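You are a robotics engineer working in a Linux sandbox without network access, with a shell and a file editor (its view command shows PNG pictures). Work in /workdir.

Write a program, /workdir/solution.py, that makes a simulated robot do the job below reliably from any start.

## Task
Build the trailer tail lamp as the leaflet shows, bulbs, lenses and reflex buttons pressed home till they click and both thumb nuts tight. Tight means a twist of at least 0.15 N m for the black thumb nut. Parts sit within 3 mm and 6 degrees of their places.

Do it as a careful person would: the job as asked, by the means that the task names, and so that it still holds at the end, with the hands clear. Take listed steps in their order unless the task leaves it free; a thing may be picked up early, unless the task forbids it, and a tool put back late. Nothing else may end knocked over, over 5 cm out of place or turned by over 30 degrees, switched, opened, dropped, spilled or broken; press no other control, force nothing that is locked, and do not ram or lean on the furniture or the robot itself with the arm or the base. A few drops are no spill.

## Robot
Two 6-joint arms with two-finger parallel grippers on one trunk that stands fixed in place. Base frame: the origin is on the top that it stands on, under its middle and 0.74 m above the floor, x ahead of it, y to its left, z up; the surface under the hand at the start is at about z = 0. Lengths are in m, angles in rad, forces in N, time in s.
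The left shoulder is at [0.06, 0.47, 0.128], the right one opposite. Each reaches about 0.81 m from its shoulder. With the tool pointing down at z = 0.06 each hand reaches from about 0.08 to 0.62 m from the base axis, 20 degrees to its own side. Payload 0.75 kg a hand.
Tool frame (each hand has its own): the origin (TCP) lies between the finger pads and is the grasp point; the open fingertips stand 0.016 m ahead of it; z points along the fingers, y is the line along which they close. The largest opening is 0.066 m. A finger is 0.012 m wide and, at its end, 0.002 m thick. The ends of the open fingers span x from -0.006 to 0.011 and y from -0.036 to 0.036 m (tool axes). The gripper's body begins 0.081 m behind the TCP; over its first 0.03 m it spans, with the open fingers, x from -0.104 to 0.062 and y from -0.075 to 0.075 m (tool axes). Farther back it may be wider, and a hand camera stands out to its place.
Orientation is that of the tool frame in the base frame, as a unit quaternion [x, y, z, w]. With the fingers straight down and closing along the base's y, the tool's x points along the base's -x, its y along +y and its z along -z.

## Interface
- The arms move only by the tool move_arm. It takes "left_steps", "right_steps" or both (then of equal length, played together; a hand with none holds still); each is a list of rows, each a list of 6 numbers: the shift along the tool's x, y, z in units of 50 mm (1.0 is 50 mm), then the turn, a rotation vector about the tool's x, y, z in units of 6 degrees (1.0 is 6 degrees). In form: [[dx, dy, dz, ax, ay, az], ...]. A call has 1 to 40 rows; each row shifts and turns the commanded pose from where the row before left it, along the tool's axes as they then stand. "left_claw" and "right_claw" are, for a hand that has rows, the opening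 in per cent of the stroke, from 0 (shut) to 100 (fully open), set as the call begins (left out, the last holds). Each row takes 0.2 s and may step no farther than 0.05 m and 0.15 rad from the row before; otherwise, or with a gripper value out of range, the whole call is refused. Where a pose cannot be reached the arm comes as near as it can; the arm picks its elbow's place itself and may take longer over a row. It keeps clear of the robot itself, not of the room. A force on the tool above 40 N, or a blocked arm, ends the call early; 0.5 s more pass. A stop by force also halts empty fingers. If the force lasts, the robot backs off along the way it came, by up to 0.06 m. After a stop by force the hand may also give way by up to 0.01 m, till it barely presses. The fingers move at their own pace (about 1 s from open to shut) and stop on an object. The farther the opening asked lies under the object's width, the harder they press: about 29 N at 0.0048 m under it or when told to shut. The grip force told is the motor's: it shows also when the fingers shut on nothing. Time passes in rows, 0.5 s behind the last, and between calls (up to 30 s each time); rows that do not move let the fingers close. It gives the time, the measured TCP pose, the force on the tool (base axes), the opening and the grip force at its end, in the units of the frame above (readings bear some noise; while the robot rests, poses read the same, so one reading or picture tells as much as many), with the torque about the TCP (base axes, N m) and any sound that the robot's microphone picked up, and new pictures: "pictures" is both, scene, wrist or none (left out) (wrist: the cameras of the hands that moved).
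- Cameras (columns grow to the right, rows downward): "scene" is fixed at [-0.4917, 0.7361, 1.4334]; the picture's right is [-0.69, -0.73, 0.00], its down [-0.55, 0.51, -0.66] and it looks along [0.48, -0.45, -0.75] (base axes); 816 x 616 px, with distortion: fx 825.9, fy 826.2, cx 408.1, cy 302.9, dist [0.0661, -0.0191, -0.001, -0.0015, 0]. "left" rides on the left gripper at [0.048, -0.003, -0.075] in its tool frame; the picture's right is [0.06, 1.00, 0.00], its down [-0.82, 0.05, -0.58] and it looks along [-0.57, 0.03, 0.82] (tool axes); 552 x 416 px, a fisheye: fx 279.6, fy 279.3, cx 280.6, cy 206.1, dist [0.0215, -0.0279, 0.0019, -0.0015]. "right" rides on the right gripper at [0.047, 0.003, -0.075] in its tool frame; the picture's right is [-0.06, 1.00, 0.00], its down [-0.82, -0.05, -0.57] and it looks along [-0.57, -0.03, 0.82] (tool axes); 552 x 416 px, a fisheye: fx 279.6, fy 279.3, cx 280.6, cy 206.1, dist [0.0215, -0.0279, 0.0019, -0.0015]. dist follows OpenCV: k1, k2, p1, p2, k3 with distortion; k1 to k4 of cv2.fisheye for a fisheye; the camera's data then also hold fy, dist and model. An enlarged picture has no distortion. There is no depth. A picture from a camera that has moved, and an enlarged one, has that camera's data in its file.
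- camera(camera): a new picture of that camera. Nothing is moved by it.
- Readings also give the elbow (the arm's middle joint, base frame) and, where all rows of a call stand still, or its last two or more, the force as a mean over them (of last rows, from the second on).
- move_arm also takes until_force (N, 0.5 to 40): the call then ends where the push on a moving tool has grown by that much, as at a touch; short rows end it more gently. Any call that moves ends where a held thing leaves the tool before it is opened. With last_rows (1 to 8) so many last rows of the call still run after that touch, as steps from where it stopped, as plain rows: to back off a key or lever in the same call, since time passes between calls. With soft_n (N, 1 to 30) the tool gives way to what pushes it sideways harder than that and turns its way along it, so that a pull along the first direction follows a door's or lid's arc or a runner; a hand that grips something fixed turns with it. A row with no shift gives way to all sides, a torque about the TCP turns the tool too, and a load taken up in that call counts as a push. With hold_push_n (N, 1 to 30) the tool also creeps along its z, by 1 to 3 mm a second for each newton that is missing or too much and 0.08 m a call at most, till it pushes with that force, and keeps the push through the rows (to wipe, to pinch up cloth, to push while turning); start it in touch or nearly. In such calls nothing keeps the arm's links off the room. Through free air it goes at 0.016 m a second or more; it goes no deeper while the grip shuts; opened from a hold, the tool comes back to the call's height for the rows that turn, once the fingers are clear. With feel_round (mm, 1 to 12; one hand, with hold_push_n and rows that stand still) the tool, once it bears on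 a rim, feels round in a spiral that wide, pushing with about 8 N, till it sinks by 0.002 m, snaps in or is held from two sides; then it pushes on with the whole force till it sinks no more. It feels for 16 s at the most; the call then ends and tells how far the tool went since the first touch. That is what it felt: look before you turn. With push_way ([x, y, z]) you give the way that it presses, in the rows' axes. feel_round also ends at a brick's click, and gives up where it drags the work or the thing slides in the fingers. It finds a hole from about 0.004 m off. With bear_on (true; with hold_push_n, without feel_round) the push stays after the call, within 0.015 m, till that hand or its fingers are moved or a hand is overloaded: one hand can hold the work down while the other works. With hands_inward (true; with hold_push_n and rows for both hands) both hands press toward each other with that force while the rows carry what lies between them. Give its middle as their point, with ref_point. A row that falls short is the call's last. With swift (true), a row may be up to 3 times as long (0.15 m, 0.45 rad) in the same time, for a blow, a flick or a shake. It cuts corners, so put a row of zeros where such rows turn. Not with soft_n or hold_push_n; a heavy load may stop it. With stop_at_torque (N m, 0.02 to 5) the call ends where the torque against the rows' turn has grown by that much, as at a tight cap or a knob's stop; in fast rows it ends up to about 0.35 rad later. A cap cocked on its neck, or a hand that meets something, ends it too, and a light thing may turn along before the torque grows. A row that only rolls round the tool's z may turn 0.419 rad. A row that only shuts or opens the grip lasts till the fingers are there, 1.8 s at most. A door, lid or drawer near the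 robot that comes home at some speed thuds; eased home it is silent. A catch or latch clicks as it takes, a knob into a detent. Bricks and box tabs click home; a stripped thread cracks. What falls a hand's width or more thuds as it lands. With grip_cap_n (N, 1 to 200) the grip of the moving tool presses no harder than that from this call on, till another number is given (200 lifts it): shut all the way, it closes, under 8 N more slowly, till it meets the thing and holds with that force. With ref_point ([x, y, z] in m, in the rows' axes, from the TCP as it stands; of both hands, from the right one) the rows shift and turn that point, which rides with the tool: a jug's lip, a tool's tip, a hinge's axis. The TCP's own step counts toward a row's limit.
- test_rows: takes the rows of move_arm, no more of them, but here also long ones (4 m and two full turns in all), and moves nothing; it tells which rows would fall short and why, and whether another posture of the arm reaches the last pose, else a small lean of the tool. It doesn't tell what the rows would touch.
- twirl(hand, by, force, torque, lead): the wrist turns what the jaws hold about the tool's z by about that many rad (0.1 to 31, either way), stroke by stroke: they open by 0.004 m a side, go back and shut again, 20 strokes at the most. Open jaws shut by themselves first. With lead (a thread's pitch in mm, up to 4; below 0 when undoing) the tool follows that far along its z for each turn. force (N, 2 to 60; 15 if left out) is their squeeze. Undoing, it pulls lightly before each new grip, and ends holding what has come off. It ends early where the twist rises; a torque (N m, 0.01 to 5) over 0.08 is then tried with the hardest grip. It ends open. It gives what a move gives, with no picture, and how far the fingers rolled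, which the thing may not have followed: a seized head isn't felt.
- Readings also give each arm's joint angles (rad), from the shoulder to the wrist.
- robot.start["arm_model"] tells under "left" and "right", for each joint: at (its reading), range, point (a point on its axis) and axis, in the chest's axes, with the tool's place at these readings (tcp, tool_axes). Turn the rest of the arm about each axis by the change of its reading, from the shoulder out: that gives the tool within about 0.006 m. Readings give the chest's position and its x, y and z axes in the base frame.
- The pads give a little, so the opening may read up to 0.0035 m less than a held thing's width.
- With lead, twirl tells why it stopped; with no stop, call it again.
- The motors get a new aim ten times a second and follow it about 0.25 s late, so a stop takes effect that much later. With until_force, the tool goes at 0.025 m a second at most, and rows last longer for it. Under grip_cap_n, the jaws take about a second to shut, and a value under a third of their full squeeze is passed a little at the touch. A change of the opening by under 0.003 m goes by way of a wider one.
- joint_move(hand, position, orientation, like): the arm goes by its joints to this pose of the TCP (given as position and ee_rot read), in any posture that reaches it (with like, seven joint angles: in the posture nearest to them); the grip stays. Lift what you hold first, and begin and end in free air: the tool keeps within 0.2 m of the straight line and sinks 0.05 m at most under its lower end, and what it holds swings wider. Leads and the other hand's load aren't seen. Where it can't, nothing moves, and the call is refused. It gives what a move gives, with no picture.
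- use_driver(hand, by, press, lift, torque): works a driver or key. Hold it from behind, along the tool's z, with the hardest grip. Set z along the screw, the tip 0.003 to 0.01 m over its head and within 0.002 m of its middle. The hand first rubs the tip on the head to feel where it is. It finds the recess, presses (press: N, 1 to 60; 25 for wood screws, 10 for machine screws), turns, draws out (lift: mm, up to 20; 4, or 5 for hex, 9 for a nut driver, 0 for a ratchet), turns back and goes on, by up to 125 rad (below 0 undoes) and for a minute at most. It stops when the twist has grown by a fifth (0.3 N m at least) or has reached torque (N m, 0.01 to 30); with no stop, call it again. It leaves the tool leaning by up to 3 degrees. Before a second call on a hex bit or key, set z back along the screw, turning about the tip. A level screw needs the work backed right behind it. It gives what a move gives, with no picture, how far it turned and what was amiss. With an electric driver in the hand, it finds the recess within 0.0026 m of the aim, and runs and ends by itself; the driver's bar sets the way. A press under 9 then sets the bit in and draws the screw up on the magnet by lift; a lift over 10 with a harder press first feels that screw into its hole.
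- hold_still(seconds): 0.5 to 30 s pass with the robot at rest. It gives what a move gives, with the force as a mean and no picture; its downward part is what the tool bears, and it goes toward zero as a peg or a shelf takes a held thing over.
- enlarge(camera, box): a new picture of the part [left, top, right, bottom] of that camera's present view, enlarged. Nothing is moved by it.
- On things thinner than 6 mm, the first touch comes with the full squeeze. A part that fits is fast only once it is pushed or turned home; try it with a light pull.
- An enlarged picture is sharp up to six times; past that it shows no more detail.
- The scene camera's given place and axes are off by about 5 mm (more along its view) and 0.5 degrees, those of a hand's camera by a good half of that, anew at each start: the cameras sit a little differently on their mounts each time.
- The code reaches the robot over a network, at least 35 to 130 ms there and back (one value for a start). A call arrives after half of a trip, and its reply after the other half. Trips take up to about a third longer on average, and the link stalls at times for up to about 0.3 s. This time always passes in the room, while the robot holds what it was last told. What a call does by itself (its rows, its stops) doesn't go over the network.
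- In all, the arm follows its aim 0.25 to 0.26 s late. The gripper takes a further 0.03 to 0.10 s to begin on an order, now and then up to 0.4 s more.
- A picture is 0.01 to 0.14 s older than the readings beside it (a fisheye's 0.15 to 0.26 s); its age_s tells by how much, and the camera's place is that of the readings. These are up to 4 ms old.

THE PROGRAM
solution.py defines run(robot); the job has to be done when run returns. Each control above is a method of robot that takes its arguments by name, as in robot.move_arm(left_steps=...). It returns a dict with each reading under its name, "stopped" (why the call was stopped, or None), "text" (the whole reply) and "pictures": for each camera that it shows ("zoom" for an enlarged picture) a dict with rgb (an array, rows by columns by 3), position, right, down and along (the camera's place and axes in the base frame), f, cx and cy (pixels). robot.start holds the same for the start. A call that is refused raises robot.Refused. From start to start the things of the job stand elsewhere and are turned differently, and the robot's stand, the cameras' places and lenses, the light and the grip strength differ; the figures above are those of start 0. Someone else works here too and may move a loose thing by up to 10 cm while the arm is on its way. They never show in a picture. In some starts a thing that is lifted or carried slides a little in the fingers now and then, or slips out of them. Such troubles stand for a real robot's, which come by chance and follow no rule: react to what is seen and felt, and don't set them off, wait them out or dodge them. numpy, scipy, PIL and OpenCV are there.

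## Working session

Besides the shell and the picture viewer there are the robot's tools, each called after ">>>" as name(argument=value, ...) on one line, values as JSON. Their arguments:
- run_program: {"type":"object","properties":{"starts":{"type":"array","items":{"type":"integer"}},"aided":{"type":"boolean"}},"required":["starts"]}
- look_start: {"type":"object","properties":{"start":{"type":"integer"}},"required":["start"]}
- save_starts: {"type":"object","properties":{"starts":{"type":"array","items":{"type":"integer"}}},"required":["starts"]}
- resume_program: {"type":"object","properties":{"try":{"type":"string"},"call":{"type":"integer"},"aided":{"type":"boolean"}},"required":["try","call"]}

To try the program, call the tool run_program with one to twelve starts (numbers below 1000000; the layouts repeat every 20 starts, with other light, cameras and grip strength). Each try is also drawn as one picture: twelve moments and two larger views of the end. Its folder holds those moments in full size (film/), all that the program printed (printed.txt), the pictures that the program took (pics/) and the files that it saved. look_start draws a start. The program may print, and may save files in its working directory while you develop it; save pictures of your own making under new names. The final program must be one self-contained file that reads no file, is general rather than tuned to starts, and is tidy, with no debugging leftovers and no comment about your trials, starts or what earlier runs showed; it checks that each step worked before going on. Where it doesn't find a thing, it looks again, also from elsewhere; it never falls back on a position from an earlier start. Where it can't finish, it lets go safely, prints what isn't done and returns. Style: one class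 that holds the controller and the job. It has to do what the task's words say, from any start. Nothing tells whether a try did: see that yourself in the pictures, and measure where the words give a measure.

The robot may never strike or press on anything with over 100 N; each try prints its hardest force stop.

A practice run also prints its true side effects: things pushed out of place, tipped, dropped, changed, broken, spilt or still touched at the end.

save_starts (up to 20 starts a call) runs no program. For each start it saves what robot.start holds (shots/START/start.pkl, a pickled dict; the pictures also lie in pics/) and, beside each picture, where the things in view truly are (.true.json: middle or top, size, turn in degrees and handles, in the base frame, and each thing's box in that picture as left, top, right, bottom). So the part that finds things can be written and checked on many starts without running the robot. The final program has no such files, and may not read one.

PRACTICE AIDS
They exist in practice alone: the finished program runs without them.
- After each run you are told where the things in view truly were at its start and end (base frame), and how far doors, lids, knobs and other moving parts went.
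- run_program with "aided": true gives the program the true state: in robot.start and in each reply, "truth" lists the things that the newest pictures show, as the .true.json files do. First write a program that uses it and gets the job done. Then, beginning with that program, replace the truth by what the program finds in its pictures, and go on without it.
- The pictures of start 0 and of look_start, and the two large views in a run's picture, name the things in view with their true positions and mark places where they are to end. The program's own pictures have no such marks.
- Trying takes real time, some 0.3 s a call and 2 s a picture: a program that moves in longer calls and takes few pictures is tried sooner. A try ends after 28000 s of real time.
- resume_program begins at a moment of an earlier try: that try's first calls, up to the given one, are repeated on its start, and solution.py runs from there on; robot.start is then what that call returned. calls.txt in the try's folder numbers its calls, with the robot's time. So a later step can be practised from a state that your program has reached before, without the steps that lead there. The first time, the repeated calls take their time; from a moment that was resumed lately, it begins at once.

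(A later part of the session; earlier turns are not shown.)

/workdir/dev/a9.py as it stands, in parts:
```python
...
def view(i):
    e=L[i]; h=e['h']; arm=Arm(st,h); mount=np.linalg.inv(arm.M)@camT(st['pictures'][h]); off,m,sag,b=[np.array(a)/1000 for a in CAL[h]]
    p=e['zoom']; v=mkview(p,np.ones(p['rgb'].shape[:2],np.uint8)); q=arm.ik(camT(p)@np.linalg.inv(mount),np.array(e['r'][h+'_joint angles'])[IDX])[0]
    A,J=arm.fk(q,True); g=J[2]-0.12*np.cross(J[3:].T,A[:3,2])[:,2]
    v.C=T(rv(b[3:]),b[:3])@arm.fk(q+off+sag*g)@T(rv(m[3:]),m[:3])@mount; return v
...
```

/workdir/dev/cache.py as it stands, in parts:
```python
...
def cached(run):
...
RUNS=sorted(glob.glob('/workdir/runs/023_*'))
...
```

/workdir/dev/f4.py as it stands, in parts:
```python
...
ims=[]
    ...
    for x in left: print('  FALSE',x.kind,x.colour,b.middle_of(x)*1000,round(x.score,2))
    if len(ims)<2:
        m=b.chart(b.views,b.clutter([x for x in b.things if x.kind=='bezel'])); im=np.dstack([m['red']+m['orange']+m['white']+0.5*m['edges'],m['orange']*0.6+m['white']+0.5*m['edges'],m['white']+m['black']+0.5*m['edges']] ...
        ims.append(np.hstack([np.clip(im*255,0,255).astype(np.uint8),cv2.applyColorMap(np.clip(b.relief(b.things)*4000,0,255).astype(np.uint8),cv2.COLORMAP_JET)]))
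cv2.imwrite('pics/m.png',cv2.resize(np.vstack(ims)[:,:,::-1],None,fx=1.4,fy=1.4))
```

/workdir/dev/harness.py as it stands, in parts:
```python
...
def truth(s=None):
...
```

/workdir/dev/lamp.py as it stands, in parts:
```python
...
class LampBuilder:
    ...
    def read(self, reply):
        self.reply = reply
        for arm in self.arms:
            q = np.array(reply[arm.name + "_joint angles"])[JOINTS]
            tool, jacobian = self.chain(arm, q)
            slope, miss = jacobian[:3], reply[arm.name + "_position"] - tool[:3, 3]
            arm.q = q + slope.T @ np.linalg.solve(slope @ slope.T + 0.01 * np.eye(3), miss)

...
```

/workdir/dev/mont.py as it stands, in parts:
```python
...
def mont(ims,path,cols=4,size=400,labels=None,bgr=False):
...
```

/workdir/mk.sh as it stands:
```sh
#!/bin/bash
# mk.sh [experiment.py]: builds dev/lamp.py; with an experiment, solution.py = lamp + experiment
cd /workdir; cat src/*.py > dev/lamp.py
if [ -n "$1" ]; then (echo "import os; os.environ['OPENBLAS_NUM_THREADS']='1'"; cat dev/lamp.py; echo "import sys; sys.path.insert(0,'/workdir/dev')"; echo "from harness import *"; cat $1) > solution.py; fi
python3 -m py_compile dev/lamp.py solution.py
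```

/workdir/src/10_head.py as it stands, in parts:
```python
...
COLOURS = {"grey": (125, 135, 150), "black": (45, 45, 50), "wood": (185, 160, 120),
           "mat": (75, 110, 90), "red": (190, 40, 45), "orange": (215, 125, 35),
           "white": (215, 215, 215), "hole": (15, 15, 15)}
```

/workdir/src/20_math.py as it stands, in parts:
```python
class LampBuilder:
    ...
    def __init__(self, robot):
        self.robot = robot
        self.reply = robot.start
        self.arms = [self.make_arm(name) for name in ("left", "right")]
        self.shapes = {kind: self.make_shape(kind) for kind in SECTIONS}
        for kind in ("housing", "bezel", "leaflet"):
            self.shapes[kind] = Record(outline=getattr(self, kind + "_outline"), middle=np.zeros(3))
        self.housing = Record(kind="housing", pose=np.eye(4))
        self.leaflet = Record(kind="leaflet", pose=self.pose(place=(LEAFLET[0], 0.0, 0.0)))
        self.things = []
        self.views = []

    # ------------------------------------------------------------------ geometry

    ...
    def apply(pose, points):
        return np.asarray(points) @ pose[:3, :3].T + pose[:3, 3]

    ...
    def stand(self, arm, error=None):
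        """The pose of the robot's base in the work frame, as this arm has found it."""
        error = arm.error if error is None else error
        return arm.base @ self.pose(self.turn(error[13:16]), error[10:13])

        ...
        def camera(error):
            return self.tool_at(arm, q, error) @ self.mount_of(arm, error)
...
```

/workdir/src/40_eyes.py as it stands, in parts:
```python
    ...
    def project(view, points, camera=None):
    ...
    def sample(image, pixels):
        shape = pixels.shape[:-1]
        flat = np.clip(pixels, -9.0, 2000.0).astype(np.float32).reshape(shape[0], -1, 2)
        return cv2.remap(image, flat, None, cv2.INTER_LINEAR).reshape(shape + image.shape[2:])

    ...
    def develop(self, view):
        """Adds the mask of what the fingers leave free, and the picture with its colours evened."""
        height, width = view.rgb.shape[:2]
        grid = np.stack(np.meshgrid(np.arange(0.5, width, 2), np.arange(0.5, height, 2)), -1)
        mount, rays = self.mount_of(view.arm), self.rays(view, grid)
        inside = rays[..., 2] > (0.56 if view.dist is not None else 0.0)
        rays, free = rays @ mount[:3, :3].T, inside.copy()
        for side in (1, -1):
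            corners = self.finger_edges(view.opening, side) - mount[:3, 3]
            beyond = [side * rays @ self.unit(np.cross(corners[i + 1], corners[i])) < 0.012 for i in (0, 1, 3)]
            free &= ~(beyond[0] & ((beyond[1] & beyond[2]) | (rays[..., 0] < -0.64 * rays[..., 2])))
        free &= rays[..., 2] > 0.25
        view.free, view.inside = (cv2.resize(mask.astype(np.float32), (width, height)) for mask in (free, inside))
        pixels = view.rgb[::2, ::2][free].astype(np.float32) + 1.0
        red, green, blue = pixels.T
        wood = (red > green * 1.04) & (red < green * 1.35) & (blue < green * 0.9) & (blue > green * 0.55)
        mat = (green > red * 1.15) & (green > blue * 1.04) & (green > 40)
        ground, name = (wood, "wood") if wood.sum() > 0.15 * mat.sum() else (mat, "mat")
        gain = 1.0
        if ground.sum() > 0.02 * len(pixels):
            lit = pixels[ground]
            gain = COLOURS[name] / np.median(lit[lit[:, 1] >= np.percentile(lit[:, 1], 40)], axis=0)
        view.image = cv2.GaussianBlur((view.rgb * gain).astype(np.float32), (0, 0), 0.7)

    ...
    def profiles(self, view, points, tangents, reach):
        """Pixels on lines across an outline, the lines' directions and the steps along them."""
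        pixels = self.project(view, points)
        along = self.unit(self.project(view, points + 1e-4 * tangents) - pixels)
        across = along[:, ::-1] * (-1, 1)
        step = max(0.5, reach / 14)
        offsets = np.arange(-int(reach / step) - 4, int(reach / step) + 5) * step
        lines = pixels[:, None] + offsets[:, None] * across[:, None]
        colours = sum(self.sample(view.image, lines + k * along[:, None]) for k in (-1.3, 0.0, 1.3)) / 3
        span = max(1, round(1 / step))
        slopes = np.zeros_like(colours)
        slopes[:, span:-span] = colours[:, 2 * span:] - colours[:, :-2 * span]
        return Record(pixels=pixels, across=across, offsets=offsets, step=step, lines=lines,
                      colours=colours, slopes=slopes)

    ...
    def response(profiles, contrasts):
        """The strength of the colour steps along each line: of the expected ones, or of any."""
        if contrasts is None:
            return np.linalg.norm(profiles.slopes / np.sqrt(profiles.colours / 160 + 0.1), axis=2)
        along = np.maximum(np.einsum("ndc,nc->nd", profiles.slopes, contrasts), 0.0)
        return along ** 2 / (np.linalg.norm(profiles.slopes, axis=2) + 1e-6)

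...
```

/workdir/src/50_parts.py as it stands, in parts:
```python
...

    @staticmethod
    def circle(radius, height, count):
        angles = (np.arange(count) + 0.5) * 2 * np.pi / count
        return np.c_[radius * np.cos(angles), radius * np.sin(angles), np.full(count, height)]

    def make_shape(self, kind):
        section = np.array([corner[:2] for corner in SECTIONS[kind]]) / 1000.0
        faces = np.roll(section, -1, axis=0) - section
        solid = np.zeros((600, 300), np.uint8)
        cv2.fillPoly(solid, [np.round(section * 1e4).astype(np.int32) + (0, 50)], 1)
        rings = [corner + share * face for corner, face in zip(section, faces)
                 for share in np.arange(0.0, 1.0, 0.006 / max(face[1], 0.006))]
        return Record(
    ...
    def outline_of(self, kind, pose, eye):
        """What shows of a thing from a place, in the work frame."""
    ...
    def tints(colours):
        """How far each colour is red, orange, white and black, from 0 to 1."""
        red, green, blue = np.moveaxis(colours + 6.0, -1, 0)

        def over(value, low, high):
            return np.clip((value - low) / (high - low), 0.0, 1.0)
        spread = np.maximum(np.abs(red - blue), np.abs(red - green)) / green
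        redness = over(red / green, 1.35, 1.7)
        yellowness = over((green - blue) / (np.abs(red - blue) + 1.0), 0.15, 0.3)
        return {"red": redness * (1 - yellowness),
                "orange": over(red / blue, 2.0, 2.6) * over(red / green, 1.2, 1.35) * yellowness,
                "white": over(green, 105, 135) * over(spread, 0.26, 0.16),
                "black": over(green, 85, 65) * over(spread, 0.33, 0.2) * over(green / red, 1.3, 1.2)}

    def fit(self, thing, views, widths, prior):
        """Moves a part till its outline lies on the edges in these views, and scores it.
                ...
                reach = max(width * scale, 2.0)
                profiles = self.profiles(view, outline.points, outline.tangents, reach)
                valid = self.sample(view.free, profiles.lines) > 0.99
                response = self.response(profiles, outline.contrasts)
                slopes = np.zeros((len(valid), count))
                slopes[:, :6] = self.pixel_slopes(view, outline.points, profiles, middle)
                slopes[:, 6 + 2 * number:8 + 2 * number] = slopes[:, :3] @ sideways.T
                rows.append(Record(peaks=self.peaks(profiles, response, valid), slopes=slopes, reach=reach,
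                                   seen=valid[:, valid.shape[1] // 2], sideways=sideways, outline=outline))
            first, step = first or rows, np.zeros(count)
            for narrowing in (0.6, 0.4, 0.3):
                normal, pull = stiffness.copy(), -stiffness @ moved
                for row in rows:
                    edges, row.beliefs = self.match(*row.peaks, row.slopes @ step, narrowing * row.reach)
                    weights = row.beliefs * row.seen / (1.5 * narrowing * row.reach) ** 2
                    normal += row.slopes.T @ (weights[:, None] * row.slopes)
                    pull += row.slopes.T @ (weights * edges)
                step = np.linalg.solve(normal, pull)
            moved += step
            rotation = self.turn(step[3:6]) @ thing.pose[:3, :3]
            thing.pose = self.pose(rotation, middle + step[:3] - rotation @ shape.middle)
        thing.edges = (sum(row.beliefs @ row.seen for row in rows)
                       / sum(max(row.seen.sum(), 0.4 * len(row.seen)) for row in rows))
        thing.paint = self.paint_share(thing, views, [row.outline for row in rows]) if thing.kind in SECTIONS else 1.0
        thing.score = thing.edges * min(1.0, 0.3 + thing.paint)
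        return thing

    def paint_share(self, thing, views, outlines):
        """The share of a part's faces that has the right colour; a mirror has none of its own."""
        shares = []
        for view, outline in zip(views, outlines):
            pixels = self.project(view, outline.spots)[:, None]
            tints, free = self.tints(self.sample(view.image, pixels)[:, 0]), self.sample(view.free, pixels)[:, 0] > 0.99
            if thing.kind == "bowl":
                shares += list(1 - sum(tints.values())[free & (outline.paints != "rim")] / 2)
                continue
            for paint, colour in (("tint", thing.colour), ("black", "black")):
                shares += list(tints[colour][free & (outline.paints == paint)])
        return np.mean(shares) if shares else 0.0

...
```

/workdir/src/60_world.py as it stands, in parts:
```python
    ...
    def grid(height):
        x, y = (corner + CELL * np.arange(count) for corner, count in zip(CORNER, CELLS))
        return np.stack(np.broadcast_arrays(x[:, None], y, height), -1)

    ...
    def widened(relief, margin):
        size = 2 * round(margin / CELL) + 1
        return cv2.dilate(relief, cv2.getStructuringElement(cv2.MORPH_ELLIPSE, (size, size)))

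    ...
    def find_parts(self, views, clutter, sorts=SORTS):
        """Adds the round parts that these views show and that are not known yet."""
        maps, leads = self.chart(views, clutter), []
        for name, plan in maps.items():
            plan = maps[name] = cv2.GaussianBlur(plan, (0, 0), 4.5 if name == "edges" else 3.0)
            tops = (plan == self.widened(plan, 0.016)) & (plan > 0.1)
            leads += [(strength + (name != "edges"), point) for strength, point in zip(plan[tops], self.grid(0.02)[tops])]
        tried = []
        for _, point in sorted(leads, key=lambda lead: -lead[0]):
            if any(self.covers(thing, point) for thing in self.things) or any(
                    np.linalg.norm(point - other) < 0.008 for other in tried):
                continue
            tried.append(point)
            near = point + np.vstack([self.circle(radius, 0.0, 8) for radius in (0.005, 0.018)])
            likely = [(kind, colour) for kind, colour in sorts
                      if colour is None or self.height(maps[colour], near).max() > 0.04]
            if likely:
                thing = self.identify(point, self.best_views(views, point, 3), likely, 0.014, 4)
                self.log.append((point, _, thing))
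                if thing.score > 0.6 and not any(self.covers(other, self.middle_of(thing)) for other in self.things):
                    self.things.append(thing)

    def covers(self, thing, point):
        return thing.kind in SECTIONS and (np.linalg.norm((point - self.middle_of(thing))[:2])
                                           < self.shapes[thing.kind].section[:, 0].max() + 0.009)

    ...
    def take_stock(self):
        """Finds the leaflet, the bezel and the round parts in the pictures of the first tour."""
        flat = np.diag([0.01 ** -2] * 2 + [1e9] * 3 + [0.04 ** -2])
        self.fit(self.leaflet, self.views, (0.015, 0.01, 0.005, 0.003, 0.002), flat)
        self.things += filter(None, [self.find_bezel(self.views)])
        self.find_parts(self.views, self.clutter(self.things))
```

View /workdir/pics/m.png

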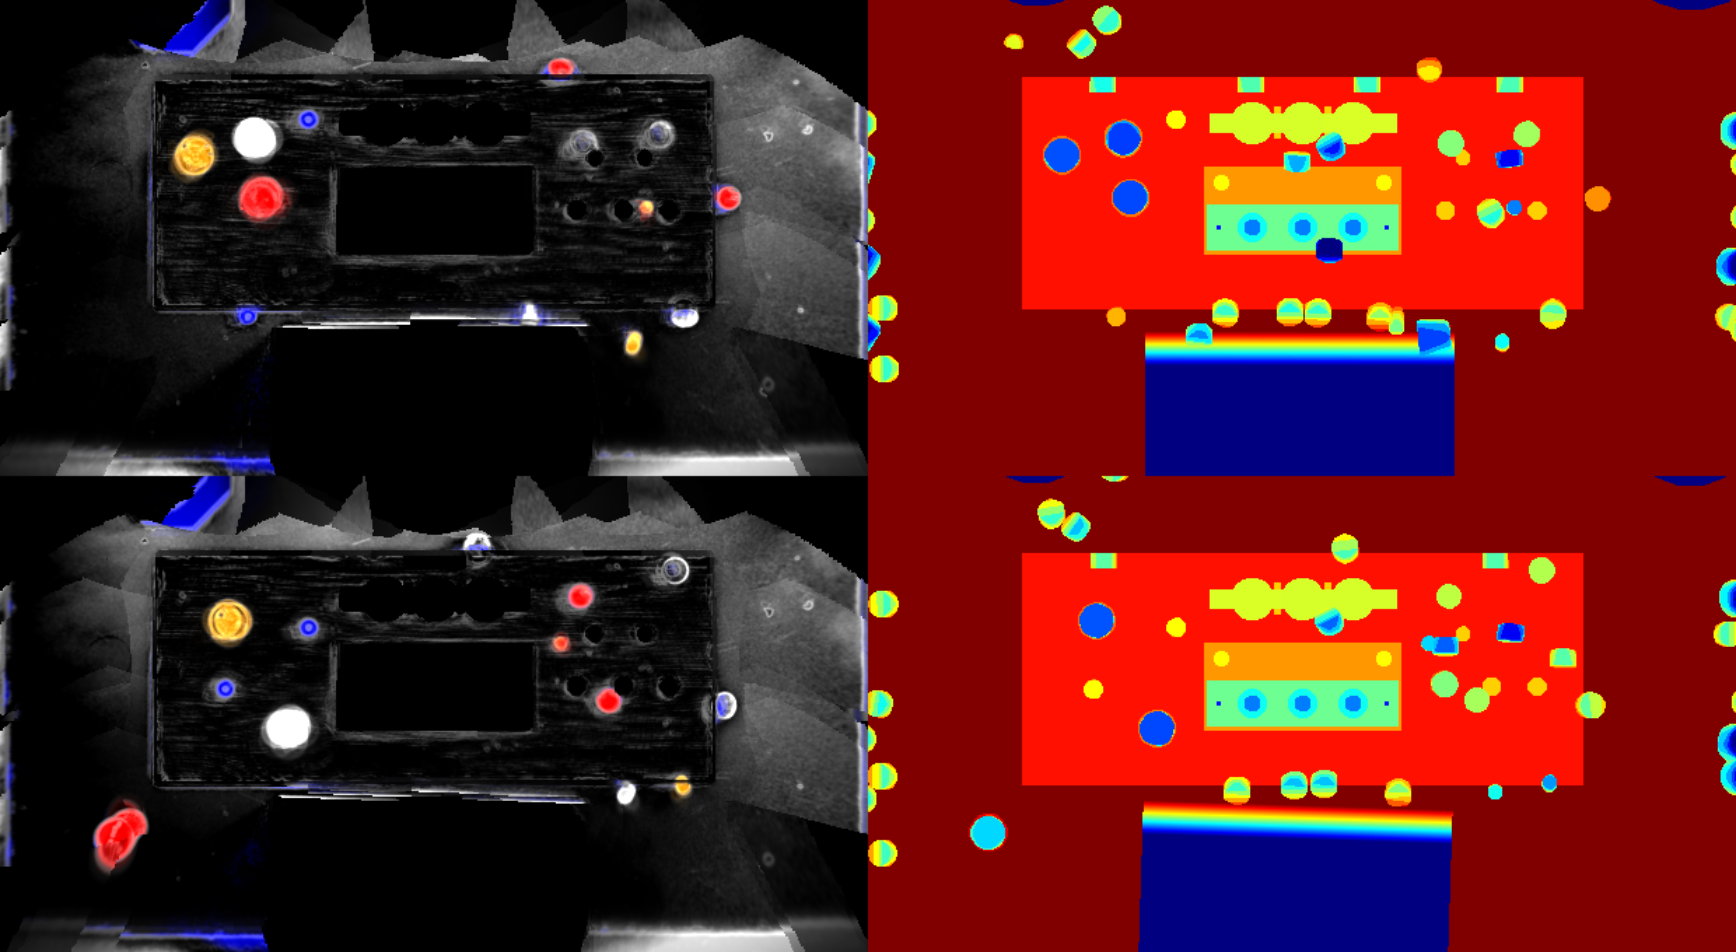

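```bash
cd /workdir && python3 - <<'EOF'
s=open('src/40_eyes.py').read()
s=s.replace('''        colours = sum(self.sample(view.image, lines + k * along[:, None]) for k in (-1.3, 0.0, 1.3)) / 3
        span = max(1, round(1 / step))
''','''        strips = [self.sample(view.image, lines + k * along[:, None]) for k in (-1.0, 0.0, 1.0)]
        colours, span = sum(strips) / 3, max(1, round(1 / step))
''').replace("colours=colours, slopes=slopes)","colours=colours, slopes=slopes, askew=(strips[2] - strips[0]) * span * step)")
s=s.replace('''            return np.linalg.norm(profiles.slopes / np.sqrt(profiles.colours / 160 + 0.1), axis=2)
''','''            across, along = (np.linalg.norm(slopes / np.sqrt(profiles.colours / 160 + 0.1), axis=2)
                             for slopes in (profiles.slopes, profiles.askew))
            return np.maximum(across - 1.5 * along, 0.0)
''')
s=s.replace('''        ground, name = (wood, "wood") if wood.sum() > 0.15 * mat.sum() else (mat, "mat")
        gain = 1.0
        if ground.sum() > 0.02 * len(pixels):
            lit = pixels[ground]
            gain = COLOURS[name] / np.median(lit[lit[:, 1] >= np.percentile(lit[:, 1], 40)], axis=0)
''','''
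        def usual(ground):
            return np.median(ground[ground[:, 1] >= np.percentile(ground[:, 1], 40)], axis=0)
        gain = 1.0
        if wood.sum() > max(0.15 * mat.sum(), 0.02 * len(pixels)):
            gain = COLOURS["wood"] / usual(pixels[wood])
            if mat.mean() > 0.2 and view.dist is not None:
                self.mat_colours.append(gain * usual(pixels[mat]))
        elif mat.mean() > 0.02:
            gain = np.median(self.mat_colours, axis=0) / usual(pixels[mat])
''')
open('src/40_eyes.py','w').write(s)
s=open('src/20_math.py').read()
s=s.replace("        self.views = []\n","        self.views = []\n        self.mat_colours = [COLOURS[\"mat\"]]\n")
open('src/20_math.py','w').write(s)
s=open('src/50_parts.py').read()
s=s.replace('''"white": over(green, 105, 135) * over(spread, 0.26, 0.16),''','''"white": over(green, 105, 135) * over(spread, 0.26, 0.16) * over(green / red, 1.17, 1.1),''')
s=s.replace('''        thing.edges = (sum(row.beliefs @ row.seen for row in rows)''','''        for row in rows:
            offsets, strengths = row.peaks
            close = np.exp(-0.5 * ((offsets - (row.slopes @ step)[:, None]) / (0.4 * row.reach)) ** 2)
            row.beliefs = (close * strengths ** 2 / (strengths ** 2 + 6.0 ** 2)).max(axis=1)
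        thing.edges = (sum(row.beliefs @ row.seen for row in rows)''')
open('src/50_parts.py','w').write(s)
s=open('src/60_world.py').read()
s=s.replace('''            tops = (plan == self.widened(plan, 0.016)) & (plan > 0.1)
''','''            tops = (plan == self.widened(plan, 0.016)) & (plan > 0.1) & self.within_reach(self.grid(0.0))
''')
s=s.replace('''    def covers(self''','''    def within_reach(self, points):
        """Whether these points lie on the part of the table that the arms can work on."""
        x, y, _ = np.moveaxis(self.apply(np.linalg.inv(self.stand(self.arms[0])), points), -1, 0)
        distance = np.hypot(x - 0.06, np.abs(y) - 0.47)
        return (x > 0.06) & (np.abs(y) < 0.58) & (points[..., 0] < 0.32) & (distance > 0.15) & (distance < 0.68)

    def covers(self''')
s=s.replace("flat = np.diag([0.01 ** -2] * 2 + [1e9] * 3 + [0.04 ** -2])","flat = np.diag([0.01 ** -2] * 3 + [1e9, 0.03**-2] + [0.04 ** -2])")
open('src/60_world.py','w').write(s)
EOF
./mk.sh; export OPENBLAS_NUM_THREADS=1; sed -i 's/if len(ims)<2/if 0/; s/^cv2.imwrite/if ims: cv2.imwrite/' dev/f4.py; (python3 dev/f4.py start21 start22 > /tmp/a & python3 dev/f4.py start32 start33 >/tmp/b; wait; cat /tmp/a /tmp/b)
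```

```text
/023_start21 40s leaflet [168.72  -5.8    4.73   0.01 -64.5    1.03] 0.63 leads 72
  MISSED silver reflector bowl [-109.  320.   19.] 0 [(array([-120.,  332.,   20.]), np.float32(1.22), 'bowl', np.float64(0.58)), (array([-114.,  324.,   20.]), np.float32(0.7), 'bowl', np.float64(0.58))]
  bezel [(array([-0.18,  0.16,  1.29, -1.05,  7.44,  0.47]), np.float64(0.67))]
  MISSED white bulb [158. 135.  16.] 52 [(array([148., 136.,  20.]), np.float32(1.57), 'bulb', np.float64(0.48)), (array([152., 156.,  20.]), np.float32(1.22), 'bowl', np.float64(0.45)), (array([146., 120.,  20.]), np.float32(1.22), 'bowl', np.float64(0.44))]
  scores [0.62 0.65 0.67 0.7  0.72] rejected [0.71 0.6  0.58 0.58 0.58]
  FALSE bowl None [  5.95 632.02  19.64] 0.67
  FALSE bowl None [-69.83 631.81  19.61] 0.75
  FALSE bowl None [199.04 630.58  20.06] 0.67
  FALSE lens white [-119.69  628.78   34.45] 0.7
  FALSE bowl None [-180.16  297.21   15.18] 0.71
  FALSE bowl None [-179.9  -285.34   20.84] 0.67
  FALSE bowl None [-179.97   92.28   17.61] 0.6
/023_start22 38s leaflet [ 158.87    2.06    4.95   -0.44 -128.14    1.91] 0.68 leads 64
  MISSED silver reflector bowl [-128.  183.   19.] 0 [(array([-132.,  200.,   20.]), np.float32(1.31), 'bowl', np.float64(0.59)), (array([-124.,  170.,   20.]), np.float32(1.2), 'bowl', np.float64(0.57)), (array([-132.,  176.,   20.]), np.float32(1.1), 'bowl', np.float64(0.57))]
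  MISSED silver reflector bowl [104. -62.  19.] 0 [(array([116., -50.,  20.]), np.float32(1.29), 'bowl', np.float64(0.6)), (array([106., -60.,  20.]), np.float32(0.7), 'bowl', np.float64(0.6))]
  bezel [(array([-0.02, -0.23,  1.01,  1.37, -2.81,  0.93]), np.float64(0.69))]
  scores [0.6  0.65 0.67 0.67 0.7 ] rejected [0.6  0.6  0.59 0.58 0.57]
  FALSE bowl None [138.69 -21.37  27.07] 0.63
  FALSE bowl None [-179.73  -79.19   16.04] 0.61
  FALSE bowl None [-180.1   273.78   15.37] 0.62
  FALSE bowl None [-179.92 -284.73   16.42] 0.65
/023_start33 42s leaflet [ 167.27   -8.04    4.27    0.7  -124.27   -5.94] 0.65 leads 64
  MISSED silver reflector bowl [-47. 304.  19.] 0 [(array([-38., 320.,  20.]), np.float32(1.12), 'bowl', np.float64(0.57)), (array([-52., 308.,  20.]), np.float32(0.65), 'bowl', np.float64(0.56))]
  bezel [(array([-0.05,  0.09,  0.58,  0.78,  0.82,  0.73]), np.float64(0.67))]
  scores [0.62 0.63 0.63 0.64 0.66] rejected [0.57 0.57 0.56 0.56 0.55]
  FALSE bowl None [-180.01 -284.87   21.32] 0.64
/023_start32 40s leaflet [166.39  -5.43   3.4   -0.9   42.07 -33.07] 0.64 leads 69
  MISSED silver reflector bowl [-166.  341.   19.] 0 [(array([-182.,  348.,   20.]), np.float32(1.22), 'bowl', np.float64(0.58)), (array([-172.,  344.,   20.]), np.float32(0.69), 'bowl', np.float64(0.59))]
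  bezel [(array([-0.26,  0.19,  1.32,  1.63,  7.9 ,  0.43]), np.float64(0.67))]
  off orange bulb bulb orange 0 12 [ 3.97 -0.17 -1.98] 0.69
  off red bulb bulb red 0 2 [ 0.14  0.08 -4.31] 0.7
  scores [0.61 0.67 0.69 0.7  0.7 ] rejected [0.59 0.58 0.58 0.58 0.54]
  FALSE bowl None [ 23.95 632.67  19.74] 0.67
  FALSE bowl None [-180.1  -285.65   20.55] 0.64
```

```bash
cd /workdir && python3 - <<'EOF'
s=open('src/50_parts.py').read()
a=s.index("        for row in rows:\n            offsets, strengths = row.peaks"); z=s.index("        thing.paint = ")
s=s[:a]+'''        thing.edges = np.mean([self.edge_share(row, step) for row in rows])
'''+s[z:]
s=s.replace("sideways=sideways, outline=outline))","sideways=sideways, outline=outline,\n                                   across=profiles.across))")
s=s.replace('''    def paint_share(''','''    @staticmethod
    def edge_share(row, step):
        """The share of an outline that lies on edges, counting every direction of it alike."""
        offsets, strengths = row.peaks
        close = np.exp(-0.5 * ((offsets - (row.slopes @ step)[:, None]) / (0.4 * row.reach)) ** 2)
        found = (close * strengths ** 2 / (strengths ** 2 + 5.0 ** 2)).max(axis=1)
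        angles = np.arctan2(*row.across.T)
        weights = row.seen * np.cos(angles - np.arange(8)[:, None] * np.pi / 8) ** 12
        shares = (weights @ found + 0.5 * found @ row.seen / max(row.seen.sum(), 1)) / (weights.sum(axis=1) + 0.5)
        return np.sort(shares)[:5].mean() * min(1.0, row.seen.mean() / 0.4)

    def paint_share(''')
open('src/50_parts.py','w').write(s)
s=open('src/60_world.py').read()
s=s.replace("(plan > 0.1) &","(plan > (0.35 if name == \"edges\" else 0.2)) &")
open('src/60_world.py','w').write(s)
EOF
./mk.sh; export OPENBLAS_NUM_THREADS=1; (python3 dev/f4.py start21 start22 start27 start29 > /tmp/a & python3 dev/f4.py start31 start32 start33 start34 >/tmp/b; wait; cat /tmp/a /tmp/b | cut -c1-220); python3 - <<'EOF'
import sys; sys.path.insert(0,'/workdir/dev')
from f1 import *
for s in range(20): print(s,[(t['c']*1000,t['yaw'],t['size']) for t in truth(s) if 'leaflet' in t['name']],end='; ')
b=cached(RUNS[1]); b.fit(b.leaflet,b.views,(0.015, 0.01, 0.005, 0.003, 0.002),np.diag([0.01 ** -2] * 3 + [1e9,1e9] + [0.04 ** -2])); ims=[]
for i in (8,9,10,20,21,22):
    v=b.views[i]; im=np.clip(v.image,0,255).astype(np.uint8).copy()
    for p in b.project(v,b.outline_of('leaflet',b.leaflet.pose,v.camera[:3,3]).points): cv2.circle(im,(int(p[0]*16),int(p[1]*16)),16,(255,0,0),-1,cv2.LINE_AA,4)
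    ims.append(im)
mont(ims,'/workdir/pics/m.png',3,600)
EOF
```

```text
/023_start21 26s leaflet [168.72  -5.8    4.73   0.01 -64.5    1.03] 0.49 leads 21
  MISSED silver reflector bowl [-109.  320.   19.] 0 [(array([-120.,  332.,   20.]), np.float32(1.22), 'bowl', np.float64(0.55)), (array([-114.,  324.,   20.]), np.float32(0.7), 'bowl', np.float64(0.55))]
  bezel [(array([-0.18,  0.16,  1.29, -1.05,  7.44,  0.47]), np.float64(0.64))]
  MISSED white bulb [158. 135.  16.] 52 [(array([148., 136.,  20.]), np.float32(1.57), 'bowl', np.float64(0.42)), (array([152., 156.,  20.]), np.float32(1.22), 'bowl', np.float64(0.42)), (array([146., 120.,  20.]), np.fl
  scores [0.61 0.62 0.63 0.66 0.68] rejected [0.55 0.55 0.42 0.42 0.37]
/023_start22 24s leaflet [ 158.87    2.06    4.95   -0.44 -128.14    1.91] 0.57 leads 17
  MISSED silver reflector bowl [-128.  183.   19.] 0 [(array([-132.,  200.,   20.]), np.float32(1.31), 'bowl', np.float64(0.58)), (array([-128.,  182.,   20.]), np.float32(0.77), 'bowl', np.float64(0.59))]
  MISSED silver reflector bowl [ 31. 391.  19.] 0 [(array([ 34., 378.,  20.]), np.float32(0.61), 'bowl', np.float64(0.57))]
  MISSED silver reflector bowl [104. -62.  19.] 0 [(array([116., -50.,  20.]), np.float32(1.29), 'bowl', np.float64(0.58)), (array([106., -60.,  20.]), np.float32(0.7), 'bowl', np.float64(0.58))]
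  bezel [(array([-0.02, -0.23,  1.01,  1.37, -2.81,  0.93]), np.float64(0.66))]
  scores [0.6  0.61 0.61 0.64 0.7 ] rejected [0.59 0.59 0.58 0.58 0.58]
/023_start29 28s leaflet [169.57   0.71   3.76  -0.08  81.55  -0.8 ] 0.40 leads 19
  MISSED silver reflector bowl [-35. 340.  19.] 0 [(array([-36., 346.,  20.]), np.float32(0.66), 'bowl', np.float64(0.57))]
  MISSED silver reflector bowl [-137.  256.   19.] 0 [(array([-142.,  258.,   20.]), np.float32(0.65), 'bowl', np.float64(0.56))]
  MISSED silver reflector bowl [ 67. 337.  19.] 0 [(array([ 66., 338.,  20.]), np.float32(0.61), 'bowl', np.float64(0.59))]
  bezel [(array([-0.09, -0.03,  0.73, -0.35, -2.38,  0.3 ]), np.float64(0.69))]
  MISSED orange bulb [157. -87.  16.] 55 [(array([142., -86.,  20.]), np.float32(1.4), 'bulb', np.float64(0.56)), (array([156., -90.,  20.]), np.float32(1.35), 'bulb', np.float64(0.55)), (array([ 154., -108.,   20.]), np
  scores [0.62 0.72 0.72 0.74 0.74] rejected [0.59 0.57 0.56 0.56 0.55]
/023_start27 24s leaflet [161.13  -4.58   4.44  -0.9  -96.93  19.32] 0.51 leads 21
  MISSED silver reflector bowl [-64. 339.  19.] 0 [(array([-66., 344.,  20.]), np.float32(0.67), 'bowl', np.float64(0.55))]
  MISSED silver reflector bowl [-134.  210.   19.] 0 [(array([-144.,  224.,   20.]), np.float32(1.27), 'bowl', np.float64(0.55)), (array([-136.,  212.,   20.]), np.float32(0.73), 'bowl', np.float64(0.53))]
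  MISSED silver reflector bowl [150. 273.  16.] 22 [(array([162., 276.,  20.]), np.float32(1.49), 'bowl', np.float64(0.58)), (array([148., 268.,  20.]), np.float32(1.21), 'bowl', np.float64(0.57))]
  bezel [(array([-0.52, -0.07,  1.61,  2.34,  1.72, -0.93]), np.float64(0.66))]
  scores [0.65 0.65 0.66 0.75 0.75] rejected [0.58 0.57 0.55 0.55 0.53]
/023_start31 25s leaflet [168.32  -5.83   4.83  -0.04 -32.63   0.72] 0.51 leads 20
  MISSED silver reflector bowl [146. 303.  17.] 30 [(array([156., 308.,  20.]), np.float32(1.63), 'bowl', np.float64(0.51)), (array([146., 300.,  20.]), np.float32(1.23), 'bowl', np.float64(0.51))]
  MISSED silver reflector bowl [-156.  351.   19.] 0 [(array([-168.,  362.,   20.]), np.float32(1.26), 'bowl', np.float64(0.57)), (array([-160.,  350.,   20.]), np.float32(0.74), 'bowl', np.float64(0.57))]
  MISSED silver reflector bowl [-159.  286.   19.] 0 [(array([-164.,  288.,   20.]), np.float32(0.64), 'bowl', np.float64(0.56))]
  bezel [(array([-0.16,  0.06,  1.59,  1.06,  3.85,  0.07]), np.float64(0.65))]
  MISSED orange bulb [-114.  173.   28.] 0 [(array([-114.,  174.,   20.]), np.float32(1.74), 'bulb', np.float64(0.57))]
  MISSED white bulb [-187.   21.   28.] 0 []
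  MISSED frosted white lens [120.  47.  31.] 0 [(array([108.,  44.,  20.]), np.float32(1.98), 'lens', np.float64(0.59)), (array([112.,  20.,  20.]), np.float32(0.35), 'lens', np.float64(0.39))]
  scores [0.61 0.7  0.74 0.81 0.84] rejected [0.59 0.57 0.57 0.57 0.56]
/023_start34 26s leaflet [166.21   3.21   3.11  -0.29  57.12 -18.18] 0.44 leads 18
  MISSED silver reflector bowl [-154.  197.   19.] 0 [(array([-156.,  214.,   20.]), np.float32(1.33), 'bowl', np.float64(0.55)), (array([-152.,  184.,   20.]), np.float32(1.22), 'bowl', np.float64(0.55)), (array([-156.,
  MISSED silver reflector bowl [-110.  265.   19.] 0 [(array([-112.,  266.,   20.]), np.float32(0.68), 'bowl', np.float64(0.52))]
  MISSED silver reflector bowl [-40. 177.  19.] 0 [(array([-44., 178.,  20.]), np.float32(0.67), 'bowl', np.float64(0.52))]
  bezel [(array([-0.29, -0.17,  0.93, -0.54,  5.08, -1.41]), np.float64(0.62))]
  MISSED orange bulb [169. 287.  10.] 90 [(array([172., 290.,  20.]), np.float32(1.57), 'bulb', np.float64(0.53)), (array([154., 288.,  20.]), np.float32(1.43), 'bulb', np.float64(0.51))]
  off red bulb bulb red 0 33 [ 0.5  11.57 -1.79] 0.76
  MISSED black thumb nut [ 154. -242.   12.] 90 [(array([ 152., -246.,   20.]), np.float32(1.8), 'nut', np.float64(0.57))]
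  scores [0.68 0.7  0.73 0.74 0.75] rejected [0.57 0.55 0.55 0.55 0.53]
/023_start33 27s leaflet [ 167.27   -8.04    4.27    0.7  -124.27   -5.94] 0.51 leads 22
  MISSED silver reflector bowl [-47. 304.  19.] 0 [(array([-52., 308.,  20.]), np.float32(0.65), 'bowl', np.float64(0.55))]
  MISSED silver reflector bowl [-167.  289.   19.] 0 [(array([-170.,  294.,   20.]), np.float32(0.57), 'bowl', np.float64(0.59)), (array([-160.,  270.,   20.]), np.float32(0.54), 'bowl', np.float64(0.44))]
  bezel [(array([-0.05,  0.09,  0.58,  0.78,  0.82,  0.73]), np.float64(0.65))]
  MISSED red bulb [-111.  333.   28.] 0 [(array([-110.,  334.,   20.]), np.float32(1.51), 'bulb', np.float64(0.57))]
  scores [0.61 0.62 0.63 0.63 0.68] rejected [0.59 0.59 0.59 0.57 0.55]
/023_start32 27s leaflet [166.39  -5.43   3.4   -0.9   42.07 -33.07] 0.43 leads 22
  MISSED silver reflector bowl [-166.  341.   19.] 0 [(array([-182.,  348.,   20.]), np.float32(1.22), 'bowl', np.float64(0.55)), (array([-172.,  344.,   20.]), np.float32(0.69), 'bowl', np.float64(0.56))]
  MISSED silver reflector bowl [-197.   61.   17.] 28 [(array([-212.,   54.,   20.]), np.float32(1.54), 'bowl', np.float64(0.56)), (array([-198.,   60.,   20.]), np.float32(1.27), 'bowl', np.float64(0.56))]
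  bezel [(array([-0.26,  0.19,  1.32,  1.63,  7.9 ,  0.43]), np.float64(0.63))]
  off orange bulb bulb orange 0 12 [ 3.97 -0.17 -1.98] 0.65
  off red bulb bulb red 0 1 [ 0.14  0.12 -4.39] 0.65
  scores [0.63 0.63 0.65 0.65 0.73] rejected [0.56 0.56 0.56 0.55 0.27]
0 []; 1 []; 2 []; 3 []; 4 []; 5 []; 6 []; 7 []; 8 []; 9 []; 10 []; 11 []; 12 []; 13 []; 14 []; 15 []; 16 []; 17 []; 18 []; 19 []; 
```

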